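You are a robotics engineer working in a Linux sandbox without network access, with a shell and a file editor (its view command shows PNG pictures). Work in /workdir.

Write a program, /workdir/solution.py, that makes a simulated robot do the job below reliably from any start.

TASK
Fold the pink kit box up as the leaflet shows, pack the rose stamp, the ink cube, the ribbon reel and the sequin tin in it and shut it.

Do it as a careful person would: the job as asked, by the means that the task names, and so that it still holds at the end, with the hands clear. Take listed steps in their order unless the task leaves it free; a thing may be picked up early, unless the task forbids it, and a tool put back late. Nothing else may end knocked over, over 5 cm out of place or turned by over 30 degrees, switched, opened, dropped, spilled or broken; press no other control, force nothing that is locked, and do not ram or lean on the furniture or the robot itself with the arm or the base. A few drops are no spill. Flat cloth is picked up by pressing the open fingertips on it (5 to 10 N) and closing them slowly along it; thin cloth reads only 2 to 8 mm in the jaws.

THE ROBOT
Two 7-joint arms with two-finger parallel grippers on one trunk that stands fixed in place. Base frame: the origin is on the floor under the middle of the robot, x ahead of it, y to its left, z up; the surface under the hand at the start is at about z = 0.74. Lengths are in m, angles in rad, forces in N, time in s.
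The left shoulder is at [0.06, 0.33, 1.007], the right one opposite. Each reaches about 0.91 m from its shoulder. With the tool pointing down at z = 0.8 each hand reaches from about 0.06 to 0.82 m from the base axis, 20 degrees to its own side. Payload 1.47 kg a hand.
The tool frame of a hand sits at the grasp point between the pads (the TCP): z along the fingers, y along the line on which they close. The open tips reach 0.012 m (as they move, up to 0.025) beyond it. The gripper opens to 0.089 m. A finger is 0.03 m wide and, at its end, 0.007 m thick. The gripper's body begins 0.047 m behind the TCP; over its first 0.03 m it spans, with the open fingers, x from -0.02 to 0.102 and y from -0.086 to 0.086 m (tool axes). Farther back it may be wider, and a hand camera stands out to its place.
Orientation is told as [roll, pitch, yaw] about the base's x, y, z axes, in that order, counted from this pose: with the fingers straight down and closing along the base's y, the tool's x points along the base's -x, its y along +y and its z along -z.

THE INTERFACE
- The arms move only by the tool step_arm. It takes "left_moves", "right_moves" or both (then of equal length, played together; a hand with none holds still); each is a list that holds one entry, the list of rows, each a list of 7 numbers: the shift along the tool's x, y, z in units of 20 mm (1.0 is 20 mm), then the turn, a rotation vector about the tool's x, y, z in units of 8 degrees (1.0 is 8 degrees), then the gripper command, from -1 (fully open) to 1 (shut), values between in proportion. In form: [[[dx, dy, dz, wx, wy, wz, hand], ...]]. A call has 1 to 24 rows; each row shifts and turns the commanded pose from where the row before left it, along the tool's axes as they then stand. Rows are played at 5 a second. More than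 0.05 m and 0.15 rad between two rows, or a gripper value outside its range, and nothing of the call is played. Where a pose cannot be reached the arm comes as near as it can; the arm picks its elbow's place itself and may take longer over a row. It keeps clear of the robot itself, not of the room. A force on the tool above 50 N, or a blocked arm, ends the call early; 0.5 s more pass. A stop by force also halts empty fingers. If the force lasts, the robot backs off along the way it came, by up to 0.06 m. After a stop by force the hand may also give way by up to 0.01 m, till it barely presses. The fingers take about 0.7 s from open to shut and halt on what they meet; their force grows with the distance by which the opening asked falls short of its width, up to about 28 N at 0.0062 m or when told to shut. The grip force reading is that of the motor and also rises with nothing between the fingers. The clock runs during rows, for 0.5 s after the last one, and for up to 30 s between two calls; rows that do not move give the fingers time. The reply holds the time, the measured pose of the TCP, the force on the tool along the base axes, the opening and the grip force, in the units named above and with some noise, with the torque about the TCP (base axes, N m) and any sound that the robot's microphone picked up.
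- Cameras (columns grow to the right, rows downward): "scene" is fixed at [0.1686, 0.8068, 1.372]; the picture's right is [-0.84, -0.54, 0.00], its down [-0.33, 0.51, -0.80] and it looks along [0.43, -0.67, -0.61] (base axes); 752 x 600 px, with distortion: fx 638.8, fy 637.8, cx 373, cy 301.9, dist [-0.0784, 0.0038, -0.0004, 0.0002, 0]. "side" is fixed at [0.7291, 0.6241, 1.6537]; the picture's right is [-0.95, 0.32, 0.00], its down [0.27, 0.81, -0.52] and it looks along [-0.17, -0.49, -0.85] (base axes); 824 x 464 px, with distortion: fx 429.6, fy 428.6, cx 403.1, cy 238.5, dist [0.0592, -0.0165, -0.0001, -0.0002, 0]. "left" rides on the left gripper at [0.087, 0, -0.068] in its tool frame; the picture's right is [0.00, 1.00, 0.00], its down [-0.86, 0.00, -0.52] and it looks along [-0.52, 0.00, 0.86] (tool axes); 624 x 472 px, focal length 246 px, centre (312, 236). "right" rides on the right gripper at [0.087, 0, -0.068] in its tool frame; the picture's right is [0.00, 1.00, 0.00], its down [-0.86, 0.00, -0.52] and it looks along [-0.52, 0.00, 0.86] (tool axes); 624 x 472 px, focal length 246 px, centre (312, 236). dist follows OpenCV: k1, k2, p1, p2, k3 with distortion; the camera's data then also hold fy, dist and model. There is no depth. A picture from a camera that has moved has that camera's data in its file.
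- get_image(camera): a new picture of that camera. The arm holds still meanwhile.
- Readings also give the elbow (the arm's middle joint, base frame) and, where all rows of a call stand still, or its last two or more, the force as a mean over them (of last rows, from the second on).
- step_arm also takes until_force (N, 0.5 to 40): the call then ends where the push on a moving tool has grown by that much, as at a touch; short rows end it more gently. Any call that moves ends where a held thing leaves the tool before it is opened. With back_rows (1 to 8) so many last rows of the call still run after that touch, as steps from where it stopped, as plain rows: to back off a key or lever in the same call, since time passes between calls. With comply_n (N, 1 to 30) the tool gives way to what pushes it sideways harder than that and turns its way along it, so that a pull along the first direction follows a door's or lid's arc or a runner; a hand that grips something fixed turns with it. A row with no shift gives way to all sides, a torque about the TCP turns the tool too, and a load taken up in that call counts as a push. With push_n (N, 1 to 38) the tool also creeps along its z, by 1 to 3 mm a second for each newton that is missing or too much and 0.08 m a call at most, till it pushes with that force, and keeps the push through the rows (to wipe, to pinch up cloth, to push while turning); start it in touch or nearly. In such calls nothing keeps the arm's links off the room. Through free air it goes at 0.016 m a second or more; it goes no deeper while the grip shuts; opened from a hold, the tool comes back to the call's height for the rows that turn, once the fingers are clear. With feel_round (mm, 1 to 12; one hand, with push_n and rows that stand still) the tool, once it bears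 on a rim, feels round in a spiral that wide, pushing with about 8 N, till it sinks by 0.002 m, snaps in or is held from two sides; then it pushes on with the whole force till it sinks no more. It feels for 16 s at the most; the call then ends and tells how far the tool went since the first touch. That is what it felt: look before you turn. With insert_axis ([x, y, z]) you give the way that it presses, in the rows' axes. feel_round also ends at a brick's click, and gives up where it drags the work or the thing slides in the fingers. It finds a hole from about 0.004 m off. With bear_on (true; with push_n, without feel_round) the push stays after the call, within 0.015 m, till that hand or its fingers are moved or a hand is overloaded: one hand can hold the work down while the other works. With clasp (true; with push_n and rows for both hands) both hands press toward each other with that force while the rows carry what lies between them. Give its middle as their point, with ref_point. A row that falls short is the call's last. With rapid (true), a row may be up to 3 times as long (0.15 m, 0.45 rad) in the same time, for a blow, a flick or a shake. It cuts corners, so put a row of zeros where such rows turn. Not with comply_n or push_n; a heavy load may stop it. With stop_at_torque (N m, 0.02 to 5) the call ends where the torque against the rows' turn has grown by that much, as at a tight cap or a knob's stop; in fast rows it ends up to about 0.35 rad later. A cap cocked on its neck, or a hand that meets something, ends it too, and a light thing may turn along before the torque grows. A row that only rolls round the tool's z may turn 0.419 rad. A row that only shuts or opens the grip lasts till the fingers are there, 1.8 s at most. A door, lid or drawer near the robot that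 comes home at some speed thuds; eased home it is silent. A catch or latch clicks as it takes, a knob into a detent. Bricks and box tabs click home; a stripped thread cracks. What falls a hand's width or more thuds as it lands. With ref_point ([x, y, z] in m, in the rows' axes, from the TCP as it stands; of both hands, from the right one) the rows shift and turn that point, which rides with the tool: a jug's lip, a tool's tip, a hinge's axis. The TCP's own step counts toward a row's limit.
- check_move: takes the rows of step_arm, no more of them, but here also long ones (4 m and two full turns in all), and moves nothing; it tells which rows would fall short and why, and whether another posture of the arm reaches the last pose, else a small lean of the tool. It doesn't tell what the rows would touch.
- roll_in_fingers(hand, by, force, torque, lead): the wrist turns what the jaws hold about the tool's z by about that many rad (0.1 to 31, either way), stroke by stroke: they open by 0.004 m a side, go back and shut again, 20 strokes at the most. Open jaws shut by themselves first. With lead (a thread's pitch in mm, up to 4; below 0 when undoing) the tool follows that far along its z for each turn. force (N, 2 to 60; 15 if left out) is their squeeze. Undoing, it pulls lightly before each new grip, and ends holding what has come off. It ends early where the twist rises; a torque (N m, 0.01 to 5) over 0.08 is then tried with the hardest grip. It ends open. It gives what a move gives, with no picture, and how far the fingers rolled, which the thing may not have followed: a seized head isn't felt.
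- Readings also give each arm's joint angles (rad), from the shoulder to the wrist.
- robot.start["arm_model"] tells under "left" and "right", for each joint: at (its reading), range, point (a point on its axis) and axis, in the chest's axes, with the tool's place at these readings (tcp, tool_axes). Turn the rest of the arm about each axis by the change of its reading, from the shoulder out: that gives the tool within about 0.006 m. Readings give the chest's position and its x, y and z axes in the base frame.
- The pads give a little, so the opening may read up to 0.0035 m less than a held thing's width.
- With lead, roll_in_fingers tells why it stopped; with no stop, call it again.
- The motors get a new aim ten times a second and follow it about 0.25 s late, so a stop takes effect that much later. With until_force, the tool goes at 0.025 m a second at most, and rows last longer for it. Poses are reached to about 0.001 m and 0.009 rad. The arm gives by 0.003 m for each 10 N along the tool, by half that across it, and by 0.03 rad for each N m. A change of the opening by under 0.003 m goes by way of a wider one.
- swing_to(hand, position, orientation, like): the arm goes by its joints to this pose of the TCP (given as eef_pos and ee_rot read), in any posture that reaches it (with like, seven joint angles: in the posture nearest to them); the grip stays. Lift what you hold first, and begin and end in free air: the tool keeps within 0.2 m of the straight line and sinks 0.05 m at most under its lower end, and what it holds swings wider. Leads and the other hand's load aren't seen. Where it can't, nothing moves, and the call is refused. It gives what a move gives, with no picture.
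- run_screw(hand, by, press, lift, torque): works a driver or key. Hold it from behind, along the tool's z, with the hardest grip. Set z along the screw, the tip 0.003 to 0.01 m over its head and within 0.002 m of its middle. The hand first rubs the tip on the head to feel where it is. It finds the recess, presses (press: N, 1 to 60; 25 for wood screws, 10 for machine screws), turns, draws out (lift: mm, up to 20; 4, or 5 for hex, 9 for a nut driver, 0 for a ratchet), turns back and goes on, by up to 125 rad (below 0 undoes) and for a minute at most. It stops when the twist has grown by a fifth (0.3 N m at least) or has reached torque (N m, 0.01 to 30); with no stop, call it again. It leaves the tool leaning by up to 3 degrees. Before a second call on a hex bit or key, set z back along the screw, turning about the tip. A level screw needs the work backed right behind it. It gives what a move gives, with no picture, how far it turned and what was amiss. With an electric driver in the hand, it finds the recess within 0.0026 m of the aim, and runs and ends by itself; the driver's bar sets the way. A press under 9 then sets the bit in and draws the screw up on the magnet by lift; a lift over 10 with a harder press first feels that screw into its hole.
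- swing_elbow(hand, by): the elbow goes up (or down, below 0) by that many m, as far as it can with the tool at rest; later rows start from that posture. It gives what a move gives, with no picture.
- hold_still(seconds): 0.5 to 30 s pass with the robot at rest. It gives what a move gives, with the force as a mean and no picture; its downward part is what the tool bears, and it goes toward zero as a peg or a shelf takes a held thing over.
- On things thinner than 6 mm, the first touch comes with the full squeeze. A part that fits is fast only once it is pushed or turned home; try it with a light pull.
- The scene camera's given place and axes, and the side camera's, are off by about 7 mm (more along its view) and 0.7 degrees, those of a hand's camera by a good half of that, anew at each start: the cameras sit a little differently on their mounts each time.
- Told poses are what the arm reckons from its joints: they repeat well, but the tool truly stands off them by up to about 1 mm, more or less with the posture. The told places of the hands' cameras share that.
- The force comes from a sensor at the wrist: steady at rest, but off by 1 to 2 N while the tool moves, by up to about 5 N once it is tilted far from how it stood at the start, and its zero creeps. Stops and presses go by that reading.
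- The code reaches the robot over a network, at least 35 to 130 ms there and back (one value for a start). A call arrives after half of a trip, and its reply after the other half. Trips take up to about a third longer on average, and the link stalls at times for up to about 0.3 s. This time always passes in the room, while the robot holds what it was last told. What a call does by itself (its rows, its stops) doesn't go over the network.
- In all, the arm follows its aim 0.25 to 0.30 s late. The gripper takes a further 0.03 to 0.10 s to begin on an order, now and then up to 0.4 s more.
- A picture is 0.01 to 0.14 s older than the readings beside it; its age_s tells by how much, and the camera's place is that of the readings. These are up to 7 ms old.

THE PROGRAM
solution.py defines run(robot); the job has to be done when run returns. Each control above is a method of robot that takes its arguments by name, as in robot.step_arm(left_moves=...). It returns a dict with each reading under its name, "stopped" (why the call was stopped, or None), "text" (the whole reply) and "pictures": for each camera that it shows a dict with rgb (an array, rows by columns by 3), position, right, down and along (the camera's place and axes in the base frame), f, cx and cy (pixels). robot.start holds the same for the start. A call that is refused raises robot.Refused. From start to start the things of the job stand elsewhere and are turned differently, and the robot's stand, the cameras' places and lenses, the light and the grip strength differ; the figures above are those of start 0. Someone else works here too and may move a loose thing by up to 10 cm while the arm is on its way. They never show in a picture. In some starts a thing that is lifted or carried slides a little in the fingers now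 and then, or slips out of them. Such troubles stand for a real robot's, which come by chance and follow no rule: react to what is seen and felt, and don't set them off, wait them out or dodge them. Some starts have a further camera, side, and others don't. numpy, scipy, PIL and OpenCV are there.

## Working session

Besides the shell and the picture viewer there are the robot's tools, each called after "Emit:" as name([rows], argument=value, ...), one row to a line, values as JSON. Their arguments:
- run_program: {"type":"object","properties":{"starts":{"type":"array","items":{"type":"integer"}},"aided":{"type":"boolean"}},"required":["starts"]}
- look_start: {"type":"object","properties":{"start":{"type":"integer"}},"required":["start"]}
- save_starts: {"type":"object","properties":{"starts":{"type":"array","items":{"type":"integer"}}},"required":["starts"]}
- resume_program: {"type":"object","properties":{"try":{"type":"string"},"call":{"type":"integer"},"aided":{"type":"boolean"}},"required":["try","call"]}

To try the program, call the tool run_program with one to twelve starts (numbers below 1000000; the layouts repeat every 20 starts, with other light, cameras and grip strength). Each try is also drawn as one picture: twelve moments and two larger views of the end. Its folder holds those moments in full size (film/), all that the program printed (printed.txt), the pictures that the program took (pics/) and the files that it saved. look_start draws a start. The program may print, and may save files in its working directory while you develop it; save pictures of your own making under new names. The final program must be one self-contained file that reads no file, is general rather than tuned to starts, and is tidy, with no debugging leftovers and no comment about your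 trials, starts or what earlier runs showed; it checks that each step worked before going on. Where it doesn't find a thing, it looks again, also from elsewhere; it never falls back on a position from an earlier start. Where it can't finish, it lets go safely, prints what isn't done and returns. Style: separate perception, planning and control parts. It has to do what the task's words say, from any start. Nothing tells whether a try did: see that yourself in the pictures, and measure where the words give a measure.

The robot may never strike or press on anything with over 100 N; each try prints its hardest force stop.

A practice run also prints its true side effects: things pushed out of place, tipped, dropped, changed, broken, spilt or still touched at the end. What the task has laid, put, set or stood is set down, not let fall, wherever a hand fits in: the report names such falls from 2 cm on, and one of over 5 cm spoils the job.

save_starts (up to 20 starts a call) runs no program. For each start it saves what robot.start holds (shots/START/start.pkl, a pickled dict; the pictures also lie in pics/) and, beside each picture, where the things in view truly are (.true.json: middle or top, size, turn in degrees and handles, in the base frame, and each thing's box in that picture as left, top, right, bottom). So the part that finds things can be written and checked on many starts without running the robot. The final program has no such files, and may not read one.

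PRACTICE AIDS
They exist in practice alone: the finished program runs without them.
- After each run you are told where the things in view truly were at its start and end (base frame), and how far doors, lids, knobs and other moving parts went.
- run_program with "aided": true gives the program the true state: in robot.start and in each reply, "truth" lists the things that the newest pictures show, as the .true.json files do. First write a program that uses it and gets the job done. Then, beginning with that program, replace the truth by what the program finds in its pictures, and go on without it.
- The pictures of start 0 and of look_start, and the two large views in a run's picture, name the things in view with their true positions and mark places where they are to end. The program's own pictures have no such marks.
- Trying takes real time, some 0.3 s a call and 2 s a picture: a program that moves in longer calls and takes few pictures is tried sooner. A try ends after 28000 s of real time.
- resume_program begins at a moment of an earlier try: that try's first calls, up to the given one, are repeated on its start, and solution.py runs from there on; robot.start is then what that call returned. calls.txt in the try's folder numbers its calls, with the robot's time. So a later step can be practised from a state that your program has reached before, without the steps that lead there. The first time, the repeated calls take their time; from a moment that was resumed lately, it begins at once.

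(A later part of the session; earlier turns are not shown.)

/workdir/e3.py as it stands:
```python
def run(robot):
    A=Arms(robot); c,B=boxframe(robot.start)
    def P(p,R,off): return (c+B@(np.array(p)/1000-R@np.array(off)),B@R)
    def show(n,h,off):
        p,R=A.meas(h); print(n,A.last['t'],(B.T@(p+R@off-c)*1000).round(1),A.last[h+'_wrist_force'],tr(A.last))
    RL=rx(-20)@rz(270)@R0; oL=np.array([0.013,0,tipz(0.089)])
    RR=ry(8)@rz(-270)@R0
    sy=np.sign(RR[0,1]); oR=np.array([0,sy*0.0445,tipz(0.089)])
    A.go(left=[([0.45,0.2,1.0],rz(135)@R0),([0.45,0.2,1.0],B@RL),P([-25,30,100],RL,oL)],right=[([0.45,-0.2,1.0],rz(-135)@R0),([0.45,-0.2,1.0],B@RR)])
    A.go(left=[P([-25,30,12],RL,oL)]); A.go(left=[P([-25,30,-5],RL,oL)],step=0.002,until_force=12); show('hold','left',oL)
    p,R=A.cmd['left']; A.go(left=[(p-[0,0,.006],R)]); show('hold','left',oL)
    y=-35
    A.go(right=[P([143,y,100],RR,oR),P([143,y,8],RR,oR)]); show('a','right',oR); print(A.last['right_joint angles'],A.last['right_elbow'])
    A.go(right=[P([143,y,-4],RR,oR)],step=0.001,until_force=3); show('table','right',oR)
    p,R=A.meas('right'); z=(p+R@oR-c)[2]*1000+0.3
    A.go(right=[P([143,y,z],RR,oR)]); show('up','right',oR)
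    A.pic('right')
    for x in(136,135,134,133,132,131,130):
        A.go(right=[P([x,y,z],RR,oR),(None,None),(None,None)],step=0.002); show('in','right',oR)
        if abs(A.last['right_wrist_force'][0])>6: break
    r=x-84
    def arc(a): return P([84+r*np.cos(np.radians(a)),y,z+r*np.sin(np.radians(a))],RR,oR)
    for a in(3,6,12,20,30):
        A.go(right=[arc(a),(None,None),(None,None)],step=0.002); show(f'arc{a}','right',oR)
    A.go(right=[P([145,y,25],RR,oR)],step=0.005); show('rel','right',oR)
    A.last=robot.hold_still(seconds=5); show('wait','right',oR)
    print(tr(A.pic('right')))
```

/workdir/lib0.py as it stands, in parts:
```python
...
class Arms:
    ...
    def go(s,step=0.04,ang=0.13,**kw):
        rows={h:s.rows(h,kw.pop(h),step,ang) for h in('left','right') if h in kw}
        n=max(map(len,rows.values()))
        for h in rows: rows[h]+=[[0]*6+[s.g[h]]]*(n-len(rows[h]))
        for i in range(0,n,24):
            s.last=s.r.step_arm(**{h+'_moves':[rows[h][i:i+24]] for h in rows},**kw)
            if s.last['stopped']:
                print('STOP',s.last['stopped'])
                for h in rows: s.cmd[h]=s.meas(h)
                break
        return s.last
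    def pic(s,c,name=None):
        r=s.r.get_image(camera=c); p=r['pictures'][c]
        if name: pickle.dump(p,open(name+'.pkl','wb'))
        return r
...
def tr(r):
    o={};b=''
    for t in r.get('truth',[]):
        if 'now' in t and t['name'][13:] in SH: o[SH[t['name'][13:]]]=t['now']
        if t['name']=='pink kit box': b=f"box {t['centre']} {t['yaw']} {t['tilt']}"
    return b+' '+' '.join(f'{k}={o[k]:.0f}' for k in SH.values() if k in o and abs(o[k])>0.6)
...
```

Emit:
run_program(starts=[0], aided=true)

```text
start 0: the program ran to its end; ended at 45 s after 24 calls; force stops 0; side effects: kit box is still touched; picture: runs/005_start0/film.png
truly, at the start (base frame, m): pink kit box middle [0.524, 0.054, 0.741], turned -1.0 degrees; rose stamp middle [0.633, -0.256, 0.751], turned -27.0 degrees; pink kit box inside top [0.524, 0.055, 0.743], turned -1.0 degrees; ink cube middle [0.712, 0.473, 0.75], turned -23.0 degrees; ribbon reel middle [0.706, -0.349, 0.75], turned 157.0 degrees; sequin tin middle [0.699, 0.368, 0.751], turned -4.0 degrees; pink kit box inner wall middle [0.521, -0.118, 0.741], turned to -0.0 degrees (shut 90.0, open 0.0); pink kit box left front ear middle [0.412, -0.059, 0.741], turned to -0.0 degrees (shut 90.0, open 0.0); pink kit box left back ear middle [0.416, 0.17, 0.741], turned to 0.0 degrees (shut 90.0, open 0.0); pink kit box wall top middle [0.521, -0.09, 0.741], turned to -0.0 degrees (shut 90.0, open 0.0); pink kit box left lid wing middle [0.428, 0.283, 0.741], turned to 0.0 degrees (shut 90.0, open 0.0); pink kit box front wall middle [0.522, -0.061, 0.741], turned to -0.0 degrees (shut 90.0, open 0.0); pink kit box back wall middle [0.526, 0.168, 0.741], turned to -0.0 degrees (shut 90.0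, open 0.0); pink kit box lid middle [0.527, 0.278, 0.741], turned to 0.0 degrees (shut 90.0, open 0.0); pink kit box left side middle [0.414, 0.056, 0.741], turned to -0.0 degrees (shut 90.0, open 0.0); pink kit box right front ear middle [0.631, -0.063, 0.741], turned to -0.0 degrees (shut 90.0, open 0.0)
truly, at the end (base frame, m): pink kit box middle [0.52, 0.054, 0.741], turned -1.0 degrees; rose stamp middle [0.633, -0.256, 0.751], turned -27.0 degrees; pink kit box inside top [0.52, 0.056, 0.743], turned -1.0 degrees; ink cube middle [0.712, 0.473, 0.75], turned -23.0 degrees; ribbon reel middle [0.706, -0.349, 0.75], turned 157.0 degrees; sequin tin middle [0.699, 0.368, 0.751], turned -4.0 degrees; pink kit box right side middle [0.629, 0.051, 0.742], turned to 0.6 degrees (shut 90.0, open 0.0); pink kit box right front ear middle [0.626, -0.064, 0.742], turned to 0.0 degrees (shut 90.0, open 0.0); pink kit box left side middle [0.41, 0.057, 0.742], turned to 0.0 degrees (shut 90.0, open 0.0); pink kit box back wall middle [0.523, 0.169, 0.741], turned to 0.0 degrees (shut 90.0, open 0.0); pink kit box left back ear middle [0.413, 0.171, 0.742], turned to 0.0 degrees (shut 90.0, open 0.0); pink kit box front wall middle [0.517, -0.061, 0.742], turned to 0.0 degrees (shut 90.0, open 0.0); pink kit box right back ear middle [0.632, 0.166, 0.742], turned to 0.0 degrees (shut 90.0, open 0.0); pink kit box wall top middle [0.516, -0.09, 0.742], turned to -0.0 degrees (shut 90.0, open 0.0); pink kit box left front ear middle [0.407, -0.058, 0.742], turned to 0.0 degrees (shut 90.0, open 0.0); pink kit box inner wall middle [0.515, -0.118, 0.742], turned to -0.0 degrees (shut 90.0, open 0.0)
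truly, parts that move: pink kit box inner wall turns from 90 (shut) to 0 (open) degrees: -0 at the start, -0 to -0 on the way, -0 at the end; pink kit box left front ear turns from 90 (shut) to 0 (open) degrees: -0 at the start, -0 to -0 on the way, 0 at the end; pink kit box left back ear turns from 90 (shut) to 0 (open) degrees: 0 at the start, 0 to 0 on the way, 0 at the end; pink kit box wall top turns from 90 (shut) to 0 (open) degrees: -0 at the start, -0 to -0 on the way, -0 at the end; pink kit box left lid wing turns from 90 (shut) to 0 (open) degrees: 0 at the start, 0 to 0 on the way, 0 at the end; pink kit box front wall turns from 90 (shut) to 0 (open) degrees: -0 at the start, -0 to -0 on the way, 0 at the end; pink kit box back wall turns from 90 (shut) to 0 (open) degrees: -0 at the start, -0 to -0 on the way, 0 at the end; pink kit box lid turns from 90 (shut) to 0 (open) degrees: 0 at the start, 0 to 0 on the way, 0 at the end
STOP stopped in row 9 (left hand): the force on the tool changed by as much as was asked; the commanded pose now lies on the row's line, as far along as the tool got
hold 13.3 [-24.2  29.6   3.9] [0.4, 0.3, 1.7] box [0.524, 0.054, 0.741] -1.0 0 
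hold 14.1 [-23.9  29.4   3.6] [-3.5, 1.8, 12.1] box [0.524, 0.054, 0.741] -1.0 0 
a 17.0 [141.9 -35.6   7.5] [-0.3, -0.1, 0.2] box [0.524, 0.053, 0.741] -1.0 0 
[0.672, 1.047, -0.267, 1.026, 0.325, 1.229, 1.974] [0.287, -0.1671, 1.1099]
STOP stopped in row 12 (right hand): the force on the tool changed by as much as was asked; the commanded pose now lies on the row's line, as far along as the tool got
table 20.0 [142.5 -35.    0.5] [-0.6, -0.1, 1.4] box [0.524, 0.053, 0.741] -1.0 0 
up 20.7 [142.5 -35.    0.5] [-0.7, -0.2, 1.5] box [0.524, 0.053, 0.741] -1.0 0 
in 22.5 [135.7 -35.5   0.8] [-0.1, 0.0, 0.5] box [0.524, 0.053, 0.741] -1.0 0 
in 23.7 [134.5 -35.5   0.7] [0.5, -0.5, -0.1] box [0.524, 0.053, 0.741] -1.0 0 
in 24.9 [134.5 -35.6   0.7] [0.8, -0.4, -0.1] box [0.524, 0.053, 0.741] -1.0 0 
in 26.0 [133.3 -35.3   0.8] [1.4, -0.6, 0.1] box [0.523, 0.054, 0.741] -1.0 0 
in 27.2 [131.9 -34.7   0.8] [1.1, -0.5, 0.1] box [0.522, 0.054, 0.741] -1.0 0 
in 28.3 [131.  -35.7   0.7] [1.0, -1.1, 0.3] box [0.521, 0.054, 0.741] -1.0 0 
in 29.5 [129.8 -35.3   0.8] [0.9, -0.4, 0.3] box [0.52, 0.054, 0.742] -1.0 0 
arc3 30.8 [129.4 -35.3   3.3] [-0.1, -0.1, 0.0] box [0.52, 0.054, 0.741] -1.0 0 
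arc6 32.2 [129.5 -35.2   5.6] [0.1, -0.2, -0.1] box [0.52, 0.054, 0.741] -1.0 0 
arc12 33.8 [128.2 -34.6  10.3] [0.1, 0.1, 0.2] box [0.52, 0.054, 0.741] -1.0 0 
arc20 35.5 [126.2 -35.2  16.7] [0.3, 0.2, 0.0] box [0.52, 0.054, 0.741] -1.0 0 
arc30 37.5 [122.9 -35.6  23.4] [-0.1, 0.1, 0.1] box [0.52, 0.054, 0.741] -1.0 0 
rel 39.0 [144.2 -35.5  24. ] [0.0, -0.1, 0.3] box [0.52, 0.054, 0.741] -1.0 0 
wait 44.6 [144.6 -35.6  24.7] [0.0, 0.0, 0.2] box [0.52, 0.054, 0.741] -1.0 0 
box [0.52, 0.054, 0.741] -1.0 0
```

```bash
cd /workdir; python3 - <<'E'
s=open('e3.py').read()
s=s.replace("tr(A.last))\n    RL","tr(A.last),'| L',A.last['left_eef_pos'],A.last['left_wrist_force'],A.last['left_finger_gap'])\n    RL")
s=s.replace("A.go(left=[P([-25,30,12],RL,oL)]); A.go(left=[P([-25,30,-5],RL,oL)],step=0.002,until_force=12); show('hold','left',oL)","A.go(left=[P([-25,30,7],RL,oL)])")
s=s.replace("p,R=A.cmd['left']; A.go(left=[(p-[0,0,.006],R)]); show('hold','left',oL)","A.go(left=[(None,None)]*5,push_n=20,bear_on=True); show('hold','left',oL); print(A.last['text'][-400:])")
open('e3.py','w').write(s)
E
cat lib0.py e3.py > solution.py
```

```text
(no output)
```

Emit:
run_program(starts=[0], aided=true)

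```text
start 0: the program ran to its end; ended at 42 s after 22 calls; force stops 0; side effects: kit box is still touched; picture: runs/006_start0/film.png
truly, at the start (base frame, m): pink kit box middle [0.524, 0.054, 0.741], turned -1.0 degrees; rose stamp middle [0.633, -0.256, 0.751], turned -27.0 degrees; pink kit box inside top [0.524, 0.055, 0.743], turned -1.0 degrees; ink cube middle [0.712, 0.473, 0.75], turned -23.0 degrees; ribbon reel middle [0.706, -0.349, 0.75], turned 157.0 degrees; sequin tin middle [0.699, 0.368, 0.751], turned -4.0 degrees; pink kit box inner wall middle [0.521, -0.118, 0.741], turned to -0.0 degrees (shut 90.0, open 0.0); pink kit box left front ear middle [0.412, -0.059, 0.741], turned to -0.0 degrees (shut 90.0, open 0.0); pink kit box left back ear middle [0.416, 0.17, 0.741], turned to 0.0 degrees (shut 90.0, open 0.0); pink kit box wall top middle [0.521, -0.09, 0.741], turned to -0.0 degrees (shut 90.0, open 0.0); pink kit box left lid wing middle [0.428, 0.283, 0.741], turned to 0.0 degrees (shut 90.0, open 0.0); pink kit box front wall middle [0.522, -0.061, 0.741], turned to -0.0 degrees (shut 90.0, open 0.0); pink kit box back wall middle [0.526, 0.168, 0.741], turned to -0.0 degrees (shut 90.0, open 0.0); pink kit box lid middle [0.527, 0.278, 0.741], turned to 0.0 degrees (shut 90.0, open 0.0); pink kit box left side middle [0.414, 0.056, 0.741], turned to -0.0 degrees (shut 90.0, open 0.0); pink kit box right front ear middle [0.631, -0.063, 0.741], turned to -0.0 degrees (shut 90.0, open 0.0)
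truly, at the end (base frame, m): pink kit box middle [0.525, 0.05, 0.741], turned -1.0 degrees; rose stamp middle [0.633, -0.256, 0.751], turned -27.0 degrees; pink kit box inside top [0.525, 0.052, 0.743], turned -1.0 degrees; ink cube middle [0.712, 0.473, 0.75], turned -23.0 degrees; ribbon reel middle [0.706, -0.349, 0.75], turned 157.0 degrees; sequin tin middle [0.699, 0.368, 0.751], turned -4.0 degrees; pink kit box right side middle [0.634, 0.048, 0.742], turned to 0.0 degrees (shut 90.0, open 0.0); pink kit box left side middle [0.415, 0.053, 0.742], turned to 0.1 degrees (shut 90.0, open 0.0); pink kit box right front ear middle [0.631, -0.067, 0.742], turned to -0.0 degrees (shut 90.0, open 0.0); pink kit box back wall middle [0.528, 0.165, 0.741], turned to 0.1 degrees (shut 90.0, open 0.0); pink kit box left back ear middle [0.418, 0.168, 0.742], turned to 0.1 degrees (shut 90.0, open 0.0); pink kit box front wall middle [0.522, -0.064, 0.742], turned to 0.0 degrees (shut 90.0, open 0.0); pink kit box right back ear middle [0.637, 0.162, 0.742], turned to 0.0 degrees (shut 90.0, open 0.0); pink kit box wall top middle [0.521, -0.093, 0.742], turned to -0.0 degrees (shut 90.0, open 0.0); pink kit box left front ear middle [0.412, -0.062, 0.742], turned to -0.0 degrees (shut 90.0, open 0.0); pink kit box inner wall middle [0.52, -0.122, 0.742], turned to -0.0 degrees (shut 90.0, open 0.0)
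truly, parts that move: pink kit box inner wall turns from 90 (shut) to 0 (open) degrees: -0 at the start, -0 to -0 on the way, -0 at the end; pink kit box left front ear turns from 90 (shut) to 0 (open) degrees: -0 at the start, -0 to -0 on the way, -0 at the end; pink kit box left back ear turns from 90 (shut) to 0 (open) degrees: 0 at the start, 0 to 0.1 on the way, 0.1 at the end; pink kit box wall top turns from 90 (shut) to 0 (open) degrees: -0 at the start, -0 to -0 on the way, -0 at the end; pink kit box left lid wing turns from 90 (shut) to 0 (open) degrees: 0 at the start, 0 to 0 on the way, 0 at the end; pink kit box front wall turns from 90 (shut) to 0 (open) degrees: -0 at the start, -0 to -0 on the way, 0 at the end; pink kit box back wall turns from 90 (shut) to 0 (open) degrees: -0 at the start, -0 to 0.1 on the way, 0.1 at the end; pink kit box lid turns from 90 (shut) to 0 (open) degrees: 0 at the start, 0 to 0 on the way, 0 at the end
004], [0.0, 1.0, -0.0001], [-0.0004, 0.0001, 1.0]]
a 15.5 [142.6 -35.4   7.1] [0.3, -0.3, 0.1] box [0.525, 0.052, 0.741] -1.0 0  | L [0.5022, 0.073, 0.7591] [-3.5, 4.9, 19.5] 0.0893
[0.696, 1.056, -0.314, 1.025, 0.365, 1.234, 1.96] [0.2849, -0.1628, 1.1081]
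STOP stopped in row 12 (right hand): the force on the tool changed by as much as was asked; the commanded pose now lies on the row's line, as far along as the tool got
table 18.6 [143.3 -35.4   0.7] [-0.7, -0.2, 1.5] box [0.525, 0.052, 0.741] -1.0 0  | L [0.5023, 0.0729, 0.7591] [-3.1, 4.7, 19.0] 0.0893
up 19.3 [143.1 -35.5   0.6] [0.4, 0.0, 0.4] box [0.525, 0.052, 0.741] -1.0 0  | L [0.5023, 0.0728, 0.7591] [-3.2, 4.6, 19.3] 0.0893
in 21.1 [136.1 -34.8   1. ] [0.4, 0.1, 0.2] box [0.525, 0.052, 0.741] -1.0 0  | L [0.5023, 0.0728, 0.7591] [-3.0, 4.3, 19.1] 0.0893
in 22.3 [135.9 -35.2   1.6] [2.6, 0.5, 0.0] box [0.525, 0.052, 0.741] -1.0 0 RS=1 | L [0.5024, 0.0727, 0.7591] [-3.0, 4.2, 19.0] 0.0893
in 23.4 [135.8 -35.4   1.6] [3.6, 0.3, -0.3] box [0.525, 0.052, 0.741] -1.0 0 RS=1 | L [0.5024, 0.0727, 0.7591] [-3.0, 4.4, 18.9] 0.0893
in 24.6 [135.5 -35.7   2.2] [5.3, 0.0, -0.5] box [0.525, 0.052, 0.741] -1.0 0 RS=1 | L [0.5024, 0.0725, 0.759] [-3.4, 4.1, 18.8] 0.0893
in 25.8 [135.3 -35.9   2.6] [5.8, -0.1, -0.7] box [0.525, 0.052, 0.741] -1.0 0 RS=2 | L [0.5023, 0.0724, 0.759] [-3.5, 4.1, 18.9] 0.0893
in 26.9 [134.5 -36.9   2.3] [7.6, -0.1, 0.0] box [0.525, 0.051, 0.741] -1.0 0 RS=2 | L [0.5021, 0.0722, 0.759] [-3.5, 4.1, 18.9] 0.0893
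arc3 28.3 [134.5 -36.9   4.2] [7.1, -0.2, -0.7] box [0.525, 0.051, 0.741] -1.0 0 RS=4 | L [0.502, 0.0721, 0.759] [-3.5, 4.2, 18.8] 0.0893
arc6 29.6 [133.8 -37.3   6.2] [7.4, -0.1, -1.2] box [0.525, 0.051, 0.741] -1.0 0 RS=6 | L [0.502, 0.072, 0.759] [-3.5, 3.9, 19.0] 0.0893
arc12 31.2 [133.  -37.8  11.1] [7.3, -1.0, -2.2] box [0.525, 0.051, 0.741] -1.0 0 RS=12 | L [0.5017, 0.0717, 0.7591] [-3.3, 3.9, 19.2] 0.0893
arc20 32.9 [127.6 -34.7  17. ] [-0.1, -0.1, 0.2] box [0.524, 0.051, 0.741] -2.0 0  | L [0.5015, 0.0715, 0.7591] [-3.4, 3.8, 18.7] 0.0893
arc30 34.9 [124.2 -35.   24.7] [0.1, 0.2, 0.5] box [0.524, 0.051, 0.741] -2.0 0  | L [0.5015, 0.0715, 0.7591] [-3.3, 4.1, 19.1] 0.0893
rel 36.5 [144.5 -35.2  24.9] [-0.2, -0.2, 0.3] box [0.525, 0.051, 0.741] -2.0 0  | L [0.5015, 0.0715, 0.7591] [-3.5, 3.9, 19.0] 0.0893
wait 42.0 [144.5 -35.1  24.9] [-0.1, 0.1, 0.3] box [0.525, 0.05, 0.741] -1.0 0  | L [0.5016, 0.0714, 0.7591] [-3.4, 3.8, 19.1] 0.0893
box [0.525, 0.05, 0.741] -1.0 0
```

```bash
cd /workdir; python3 - <<'E'
s=open('e3.py').read()
s=s.replace("; print(A.last['text'][-400:])","").replace(",'| L',A.last['left_eef_pos'],A.last['left_wrist_force'],A.last['left_finger_gap']",",A.last['left_wrist_force']").replace('push_n=20','push_n=28').replace('[-25,30,','[-35,35,')
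s=s[:s.index("    A.pic('right')")]+'''
    def arc(a,r): return P([84+r*np.cos(np.radians(a)),y,z+r*np.sin(np.radians(a))],RR,oR)
    S=[(None,None)]*2
    A.go(right=[arc(0,44),arc(5,42),arc(15,42),arc(30,44)]+S,step=0.004); show('arc30','right',oR)
    A.go(right=[arc(45,45),arc(60,45)]+S,step=0.004); show('arc60','right',oR)
    A.go(right=[arc(75,42),arc(90,38)]+S,step=0.004); show('arc90','right',oR)
    A.go(right=[arc(80,38)]+S,step=0.004); show('arc80','right',oR)
    A.go(right=[arc(70,38)]+S,step=0.004); show('arc70','right',oR)
    A.go(right=[arc(35,40)]+S,step=0.004); show('rel','right',oR)
    A.last=robot.hold_still(seconds=10); show('wait','right',oR)
    for a in(105,120,135,150):
        A.go(right=[arc(b,42) for b in range(45,a+1,15)]+S,step=0.006); show(f'arc{a}','right',oR)
        A.go(right=[arc(b,42) for b in range(a,44,-15)]+S,step=0.006); show('rel','right',oR)
    A.last=robot.hold_still(seconds=20); show('wait','right',oR)
    print(tr(A.pic('right')))
'''
s=s.replace("    def arc(a,r)","    A.pic('right')\n    def arc(a,r)")
open('e3.py','w').write(s)
E
sed -i "s/print('STOP',s.last\['stopped'\])/print('STOP',s.last['stopped'][:90]) if 'as was asked' not in s.last['stopped'] else 0/" lib0.py
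cat lib0.py e3.py > solution.py
```

```text
(no output)
```

Emit:
run_program(starts=[0], aided=true)

```text
start 0: the program ran to its end; ended at 90 s after 25 calls; force stops 0; side effects: kit box is still touched; picture: runs/007_start0/film.png
truly, at the start (base frame, m): pink kit box middle [0.524, 0.054, 0.741], turned -1.0 degrees; rose stamp middle [0.633, -0.256, 0.751], turned -27.0 degrees; pink kit box inside top [0.524, 0.055, 0.743], turned -1.0 degrees; ink cube middle [0.712, 0.473, 0.75], turned -23.0 degrees; ribbon reel middle [0.706, -0.349, 0.75], turned 157.0 degrees; sequin tin middle [0.699, 0.368, 0.751], turned -4.0 degrees; pink kit box inner wall middle [0.521, -0.118, 0.741], turned to -0.0 degrees (shut 90.0, open 0.0); pink kit box left front ear middle [0.412, -0.059, 0.741], turned to -0.0 degrees (shut 90.0, open 0.0); pink kit box left back ear middle [0.416, 0.17, 0.741], turned to 0.0 degrees (shut 90.0, open 0.0); pink kit box wall top middle [0.521, -0.09, 0.741], turned to -0.0 degrees (shut 90.0, open 0.0); pink kit box left lid wing middle [0.428, 0.283, 0.741], turned to 0.0 degrees (shut 90.0, open 0.0); pink kit box front wall middle [0.522, -0.061, 0.741], turned to -0.0 degrees (shut 90.0, open 0.0); pink kit box back wall middle [0.526, 0.168, 0.741], turned to -0.0 degrees (shut 90.0, open 0.0); pink kit box lid middle [0.527, 0.278, 0.741], turned to 0.0 degrees (shut 90.0, open 0.0); pink kit box left side middle [0.414, 0.056, 0.741], turned to -0.0 degrees (shut 90.0, open 0.0); pink kit box right front ear middle [0.631, -0.063, 0.741], turned to -0.0 degrees (shut 90.0, open 0.0)
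truly, at the end (base frame, m): pink kit box middle [0.527, 0.048, 0.741], turned -1.0 degrees; rose stamp middle [0.633, -0.256, 0.751], turned -27.0 degrees; pink kit box inside top [0.527, 0.05, 0.743], turned -1.0 degrees; ink cube middle [0.712, 0.473, 0.75], turned -23.0 degrees; ribbon reel middle [0.706, -0.349, 0.75], turned 157.0 degrees; sequin tin middle [0.699, 0.368, 0.751], turned -4.0 degrees; pink kit box right side middle [0.636, 0.046, 0.744], turned to 5.9 degrees (shut 90.0, open 0.0); pink kit box left side middle [0.417, 0.051, 0.742], turned to 0.2 degrees (shut 90.0, open 0.0); pink kit box back wall middle [0.529, 0.163, 0.742], turned to 0.2 degrees (shut 90.0, open 0.0); pink kit box right front ear middle [0.633, -0.069, 0.744], turned to -0.0 degrees (shut 90.0, open 0.0); pink kit box left back ear middle [0.42, 0.165, 0.742], turned to 0.2 degrees (shut 90.0, open 0.0); pink kit box front wall middle [0.524, -0.066, 0.742], turned to -0.0 degrees (shut 90.0, open 0.0); pink kit box wall top middle [0.523, -0.095, 0.742], turned to -0.0 degrees (shut 90.0, open 0.0); pink kit box right back ear middle [0.639, 0.16, 0.744], turned to 0.0 degrees (shut 90.0, open 0.0); pink kit box left front ear middle [0.414, -0.064, 0.742], turned to -0.0 degrees (shut 90.0, open 0.0); pink kit box inner wall middle [0.523, -0.124, 0.742], turned to -0.0 degrees (shut 90.0, open 0.0)
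truly, parts that move: pink kit box inner wall turns from 90 (shut) to 0 (open) degrees: -0 at the start, -0 to -0 on the way, -0 at the end; pink kit box left front ear turns from 90 (shut) to 0 (open) degrees: -0 at the start, -0 to -0 on the way, -0 at the end; pink kit box left back ear turns from 90 (shut) to 0 (open) degrees: 0 at the start, 0 to 0.2 on the way, 0.2 at the end; pink kit box wall top turns from 90 (shut) to 0 (open) degrees: -0 at the start, -0 to -0 on the way, -0 at the end; pink kit box left lid wing turns from 90 (shut) to 0 (open) degrees: 0 at the start, 0 to 0 on the way, 0 at the end; pink kit box front wall turns from 90 (shut) to 0 (open) degrees: -0 at the start, -0 to -0 on the way, -0 at the end; pink kit box back wall turns from 90 (shut) to 0 (open) degrees: -0 at the start, -0 to 0.2 on the way, 0.2 at the end; pink kit box lid turns from 90 (shut) to 0 (open) degrees: 0 at the start, -0.1 to 0 on the way, -0.1 at the end
hold 12.4 [-31.8  32.1   3.2] [-6.1, 7.8, 27.0] box [0.526, 0.052, 0.741] -1.0 0  [-6.1, 7.8, 27.0]
a 15.4 [143.  -35.4   7.5] [0.4, 0.2, 0.1] box [0.526, 0.051, 0.741] -1.0 0  [-5.3, 7.0, 26.4]
[0.691, 1.059, -0.309, 1.014, 0.363, 1.241, 1.96] [0.286, -0.164, 1.107]
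table 18.4 [142.7 -35.8   0.5] [-0.4, -0.2, 1.0] box [0.526, 0.051, 0.741] -1.0 0  [-5.1, 6.8, 26.3]
up 19.2 [143.5 -35.2   0.7] [0.3, -0.2, 0.3] box [0.526, 0.051, 0.741] -1.0 0  [-4.8, 6.7, 26.0]
arc30 22.4 [122.3 -34.9  22.5] [0.0, 0.1, -0.2] box [0.525, 0.05, 0.741] -2.0 0 RS=6 [-5.8, 6.4, 25.9]
arc60 24.6 [106.8 -34.5  39.8] [0.0, -0.2, -0.2] box [0.525, 0.049, 0.741] -2.0 0 RS=6 [-5.7, 5.2, 27.2]
arc90 26.7 [ 84.4 -34.5  39. ] [0.0, -0.4, 0.2] box [0.525, 0.049, 0.741] -2.0 0 RS=6 [-5.4, 5.1, 27.4]
arc80 28.1 [ 90.8 -34.9  37.8] [0.1, -0.1, 0.2] box [0.525, 0.049, 0.741] -2.0 0 RS=6 [-5.2, 5.2, 27.2]
arc70 29.4 [ 97.3 -34.5  36.1] [-0.1, -0.1, 0.4] box [0.525, 0.049, 0.741] -2.0 0 RS=6 [-4.9, 5.0, 27.3]
rel 31.6 [118.1 -34.7  23.9] [0.4, -0.1, 0.4] box [0.525, 0.049, 0.741] -2.0 0 RS=6 [-4.9, 4.8, 27.7]
wait 42.1 [118.  -34.8  23.9] [0.1, -0.1, 0.1] box [0.526, 0.049, 0.741] -1.0 0 RS=6 [-4.8, 4.8, 27.3]
arc105 45.1 [ 73.7 -34.8  41.3] [0.5, 0.2, 0.4] box [0.526, 0.049, 0.741] -1.0 0 RS=6 [-4.6, 4.7, 27.1]
rel 47.9 [114.3 -34.5  31. ] [0.1, 0.0, 0.4] box [0.526, 0.049, 0.741] -1.0 0 RS=6 [-4.9, 4.3, 27.0]
arc120 51.0 [ 63.6 -35.   37.1] [0.0, 0.0, 0.4] box [0.526, 0.049, 0.741] -1.0 0 RS=6 [-4.4, 4.5, 27.0]
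rel 54.2 [114.3 -35.   30.2] [0.2, 0.1, 0.0] box [0.526, 0.049, 0.741] -1.0 0 RS=6 [-4.4, 4.3, 27.1]
arc135 57.7 [ 54.6 -34.8  30.7] [0.1, 0.2, 0.4] box [0.526, 0.049, 0.741] -1.0 0 RS=6 [-4.4, 4.0, 26.9]
rel 61.3 [114.9 -34.6  30.6] [0.2, 0.0, 0.3] box [0.526, 0.049, 0.741] -1.0 0 RS=6 [-4.3, 4.0, 26.9]
arc150 65.2 [ 48.4 -34.6  22.2] [0.1, 0.2, 0.5] box [0.526, 0.049, 0.741] -1.0 0 RS=6 [-4.3, 3.9, 26.7]
rel 69.2 [114.4 -34.4  30.6] [0.2, 0.3, 0.0] box [0.526, 0.049, 0.741] -1.0 0 RS=6 [-4.3, 4.0, 27.0]
wait 89.8 [114.4 -34.4  30.7] [0.0, 0.0, 0.3] box [0.527, 0.048, 0.741] -1.0 0 RS=6 [-4.1, 3.6, 26.9]
box [0.527, 0.048, 0.741] -1.0 0 RS=6
```

```bash
cd /workdir; python3 - <<'E'
s=open('e3.py').read()
s=s.replace("    A.go(right=[arc(45,45)","""    A.go(right=[arc(25,64),arc(0,62)],step=0.008)
    for a,r in((1,48),(5,48),(10,48),(20,48),(30,47),(45,46)):
        A.go(right=[arc(a,r)]+S,step=0.004); show(f'arc{a}','right',oR)
    A.go(right=[arc(45,45)""")
s=s.replace("P([84+r","P([86+r").replace("arc(0,44),arc(5,42),arc(15,42),arc(30,44)","arc(0,42),arc(5,40),arc(15,40),arc(30,42)")
open('e3.py','w').write(s)
E
cat lib0.py e3.py > solution.py
```

```text
(no output)
```

Emit:
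run_program(starts=[0], aided=true)

```text
start 0: the program ran to its end; ended at 101 s after 32 calls; force stops 0; side effects: kit box is still touched; picture: runs/008_start0/film.png
truly, at the start (base frame, m): pink kit box middle [0.524, 0.054, 0.741], turned -1.0 degrees; rose stamp middle [0.633, -0.256, 0.751], turned -27.0 degrees; pink kit box inside top [0.524, 0.055, 0.743], turned -1.0 degrees; ink cube middle [0.712, 0.473, 0.75], turned -23.0 degrees; ribbon reel middle [0.706, -0.349, 0.75], turned 157.0 degrees; sequin tin middle [0.699, 0.368, 0.751], turned -4.0 degrees; pink kit box inner wall middle [0.521, -0.118, 0.741], turned to -0.0 degrees (shut 90.0, open 0.0); pink kit box left front ear middle [0.412, -0.059, 0.741], turned to -0.0 degrees (shut 90.0, open 0.0); pink kit box left back ear middle [0.416, 0.17, 0.741], turned to 0.0 degrees (shut 90.0, open 0.0); pink kit box wall top middle [0.521, -0.09, 0.741], turned to -0.0 degrees (shut 90.0, open 0.0); pink kit box left lid wing middle [0.428, 0.283, 0.741], turned to 0.0 degrees (shut 90.0, open 0.0); pink kit box front wall middle [0.522, -0.061, 0.741], turned to -0.0 degrees (shut 90.0, open 0.0); pink kit box back wall middle [0.526, 0.168, 0.741], turned to -0.0 degrees (shut 90.0, open 0.0); pink kit box lid middle [0.527, 0.278, 0.741], turned to 0.0 degrees (shut 90.0, open 0.0); pink kit box left side middle [0.414, 0.056, 0.741], turned to -0.0 degrees (shut 90.0, open 0.0); pink kit box right front ear middle [0.631, -0.063, 0.741], turned to -0.0 degrees (shut 90.0, open 0.0)
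truly, at the end (base frame, m): pink kit box middle [0.526, 0.048, 0.741], turned -1.0 degrees; rose stamp middle [0.633, -0.256, 0.751], turned -27.0 degrees; pink kit box inside top [0.526, 0.05, 0.743], turned -1.0 degrees; ink cube middle [0.712, 0.473, 0.75], turned -23.0 degrees; ribbon reel middle [0.706, -0.349, 0.75], turned 157.0 degrees; sequin tin middle [0.699, 0.368, 0.751], turned -4.0 degrees; pink kit box right side middle [0.617, 0.046, 0.766], turned to 74.9 degrees (shut 90.0, open 0.0); pink kit box left side middle [0.417, 0.051, 0.742], turned to 0.2 degrees (shut 90.0, open 0.0); pink kit box right front ear middle [0.614, -0.069, 0.766], turned to -0.8 degrees (shut 90.0, open 0.0); pink kit box back wall middle [0.529, 0.163, 0.742], turned to 0.2 degrees (shut 90.0, open 0.0); pink kit box left back ear middle [0.42, 0.165, 0.742], turned to 0.2 degrees (shut 90.0, open 0.0); pink kit box front wall middle [0.523, -0.067, 0.742], turned to -0.0 degrees (shut 90.0, open 0.0); pink kit box wall top middle [0.523, -0.096, 0.742], turned to -0.0 degrees (shut 90.0, open 0.0); pink kit box right back ear middle [0.62, 0.16, 0.766], turned to -0.9 degrees (shut 90.0, open 0.0); pink kit box left front ear middle [0.414, -0.064, 0.742], turned to -0.0 degrees (shut 90.0, open 0.0); pink kit box inner wall middle [0.522, -0.124, 0.742], turned to -0.0 degrees (shut 90.0, open 0.0)
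truly, parts that move: pink kit box inner wall turns from 90 (shut) to 0 (open) degrees: -0 at the start, -0 to -0 on the way, -0 at the end; pink kit box left front ear turns from 90 (shut) to 0 (open) degrees: -0 at the start, -0 to -0 on the way, -0 at the end; pink kit box left back ear turns from 90 (shut) to 0 (open) degrees: 0 at the start, 0 to 0.2 on the way, 0.2 at the end; pink kit box wall top turns from 90 (shut) to 0 (open) degrees: -0 at the start, -0 to -0 on the way, -0 at the end; pink kit box left lid wing turns from 90 (shut) to 0 (open) degrees: 0 at the start, 0 to 0 on the way, 0 at the end; pink kit box front wall turns from 90 (shut) to 0 (open) degrees: -0 at the start, -0 to -0 on the way, -0 at the end; pink kit box back wall turns from 90 (shut) to 0 (open) degrees: -0 at the start, -0 to 0.2 on the way, 0.2 at the end; pink kit box lid turns from 90 (shut) to 0 (open) degrees: 0 at the start, -0.1 to 0 on the way, -0.1 at the end
8, 26.3]
up 19.2 [143.5 -35.2   0.7] [0.3, -0.2, 0.3] box [0.526, 0.051, 0.741] -1.0 0  [-4.8, 6.7, 26.0]
arc30 22.4 [128.5 -38.8  23.2] [8.3, -2.3, -0.9] box [0.525, 0.05, 0.741] -2.0 0 RS=26 [-5.6, 5.6, 25.8]
arc1 26.1 [134.6 -34.6   1.4] [0.5, -0.1, 0.0] box [0.525, 0.049, 0.741] -2.0 0 RS=7 [-5.8, 5.9, 27.5]
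arc5 27.3 [134.3 -34.6   4.6] [1.1, 0.2, -0.2] box [0.525, 0.049, 0.741] -2.0 0 RS=10 [-5.6, 5.9, 27.8]
arc10 28.6 [133.9 -34.9   8.3] [1.5, -0.3, -1.0] box [0.525, 0.049, 0.741] -2.0 0 RS=14 [-5.5, 5.8, 27.6]
arc20 30.2 [132.  -35.1  16.4] [3.0, 0.1, -1.9] box [0.525, 0.049, 0.741] -2.0 0 RS=22 [-5.5, 5.8, 27.6]
arc30 31.8 [128.6 -35.1  23. ] [4.7, 0.3, -2.4] box [0.525, 0.049, 0.741] -2.0 0 RS=31 [-5.7, 5.5, 28.1]
arc45 33.5 [120.3 -35.1  34. ] [4.4, 0.7, -1.5] box [0.525, 0.049, 0.741] -2.0 0 RS=46 [-5.3, 5.5, 27.7]
arc60 35.3 [111.4 -35.   41. ] [4.5, -0.2, -0.1] box [0.525, 0.049, 0.741] -2.0 0 RS=59 [-5.3, 5.8, 27.9]
arc90 37.4 [ 90.1 -34.7  42.7] [4.4, -0.4, 2.3] box [0.525, 0.049, 0.741] -2.0 0 RS=84 [-5.1, 5.8, 27.6]
arc80 38.8 [ 94.2 -34.7  39.9] [2.8, -0.1, 1.7] box [0.525, 0.049, 0.741] -2.0 0 RS=79 [-5.0, 5.8, 27.6]
arc70 40.1 [100.4 -34.6  37.2] [2.7, 0.2, 1.2] box [0.525, 0.049, 0.741] -2.0 0 RS=71 [-5.0, 5.5, 27.6]
rel 42.3 [119.6 -34.8  23.8] [0.6, 0.1, -0.1] box [0.525, 0.049, 0.741] -2.0 0 RS=46 [-5.1, 5.5, 27.5]
wait 52.9 [119.7 -35.   23.9] [1.1, 0.1, 0.2] box [0.526, 0.049, 0.741] -2.0 0 RS=46 [-5.0, 5.1, 27.2]
arc105 55.8 [ 76.1 -34.7  42.4] [4.7, 1.0, -0.9] box [0.526, 0.049, 0.741] -2.0 0 RS=103 [-4.7, 4.9, 27.3]
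rel 58.6 [116.4 -34.7  30. ] [0.3, 0.0, 0.4] box [0.526, 0.049, 0.741] -2.0 0 RS=52 [-4.8, 4.6, 27.3]
arc120 61.7 [ 66.9 -34.6  38.9] [4.2, 1.7, 0.3] box [0.526, 0.048, 0.741] -2.0 0 RS=116 [-4.5, 4.5, 27.0]
rel 64.9 [116.4 -34.2  30.4] [0.2, 0.3, 0.2] box [0.526, 0.048, 0.741] -2.0 0 RS=59 [-4.6, 4.5, 26.8]
arc135 68.4 [ 58.6 -34.3  34. ] [1.5, -0.2, 4.2] box [0.526, 0.048, 0.741] -2.0 0 RS=130 [-4.6, 4.5, 26.8]
rel 72.0 [116.3 -34.6  30.5] [-0.1, 0.2, 0.3] box [0.526, 0.048, 0.741] -2.0 0 RS=67 [-4.3, 4.0, 27.1]
arc150 76.0 [ 54.  -34.3  29. ] [3.6, -0.7, 8.2] box [0.526, 0.048, 0.741] -2.0 0 RS=139 RFE=-9 RBE=-9 [-5.0, 4.2, 28.7]
rel 79.9 [116.4 -34.9  30.3] [0.2, 0.3, 0.2] box [0.526, 0.048, 0.741] -2.0 0 RS=75 RFE=-1 RBE=-1 [-4.6, 4.0, 28.7]
wait 100.5 [116.4 -35.   30.3] [0.1, 0.2, 0.2] box [0.526, 0.048, 0.741] -1.0 0 RS=75 RFE=-1 RBE=-1 [-4.4, 3.4, 28.3]
box [0.526, 0.048, 0.741] -1.0 0 RS=75 RFE=-1 RBE=-1
```

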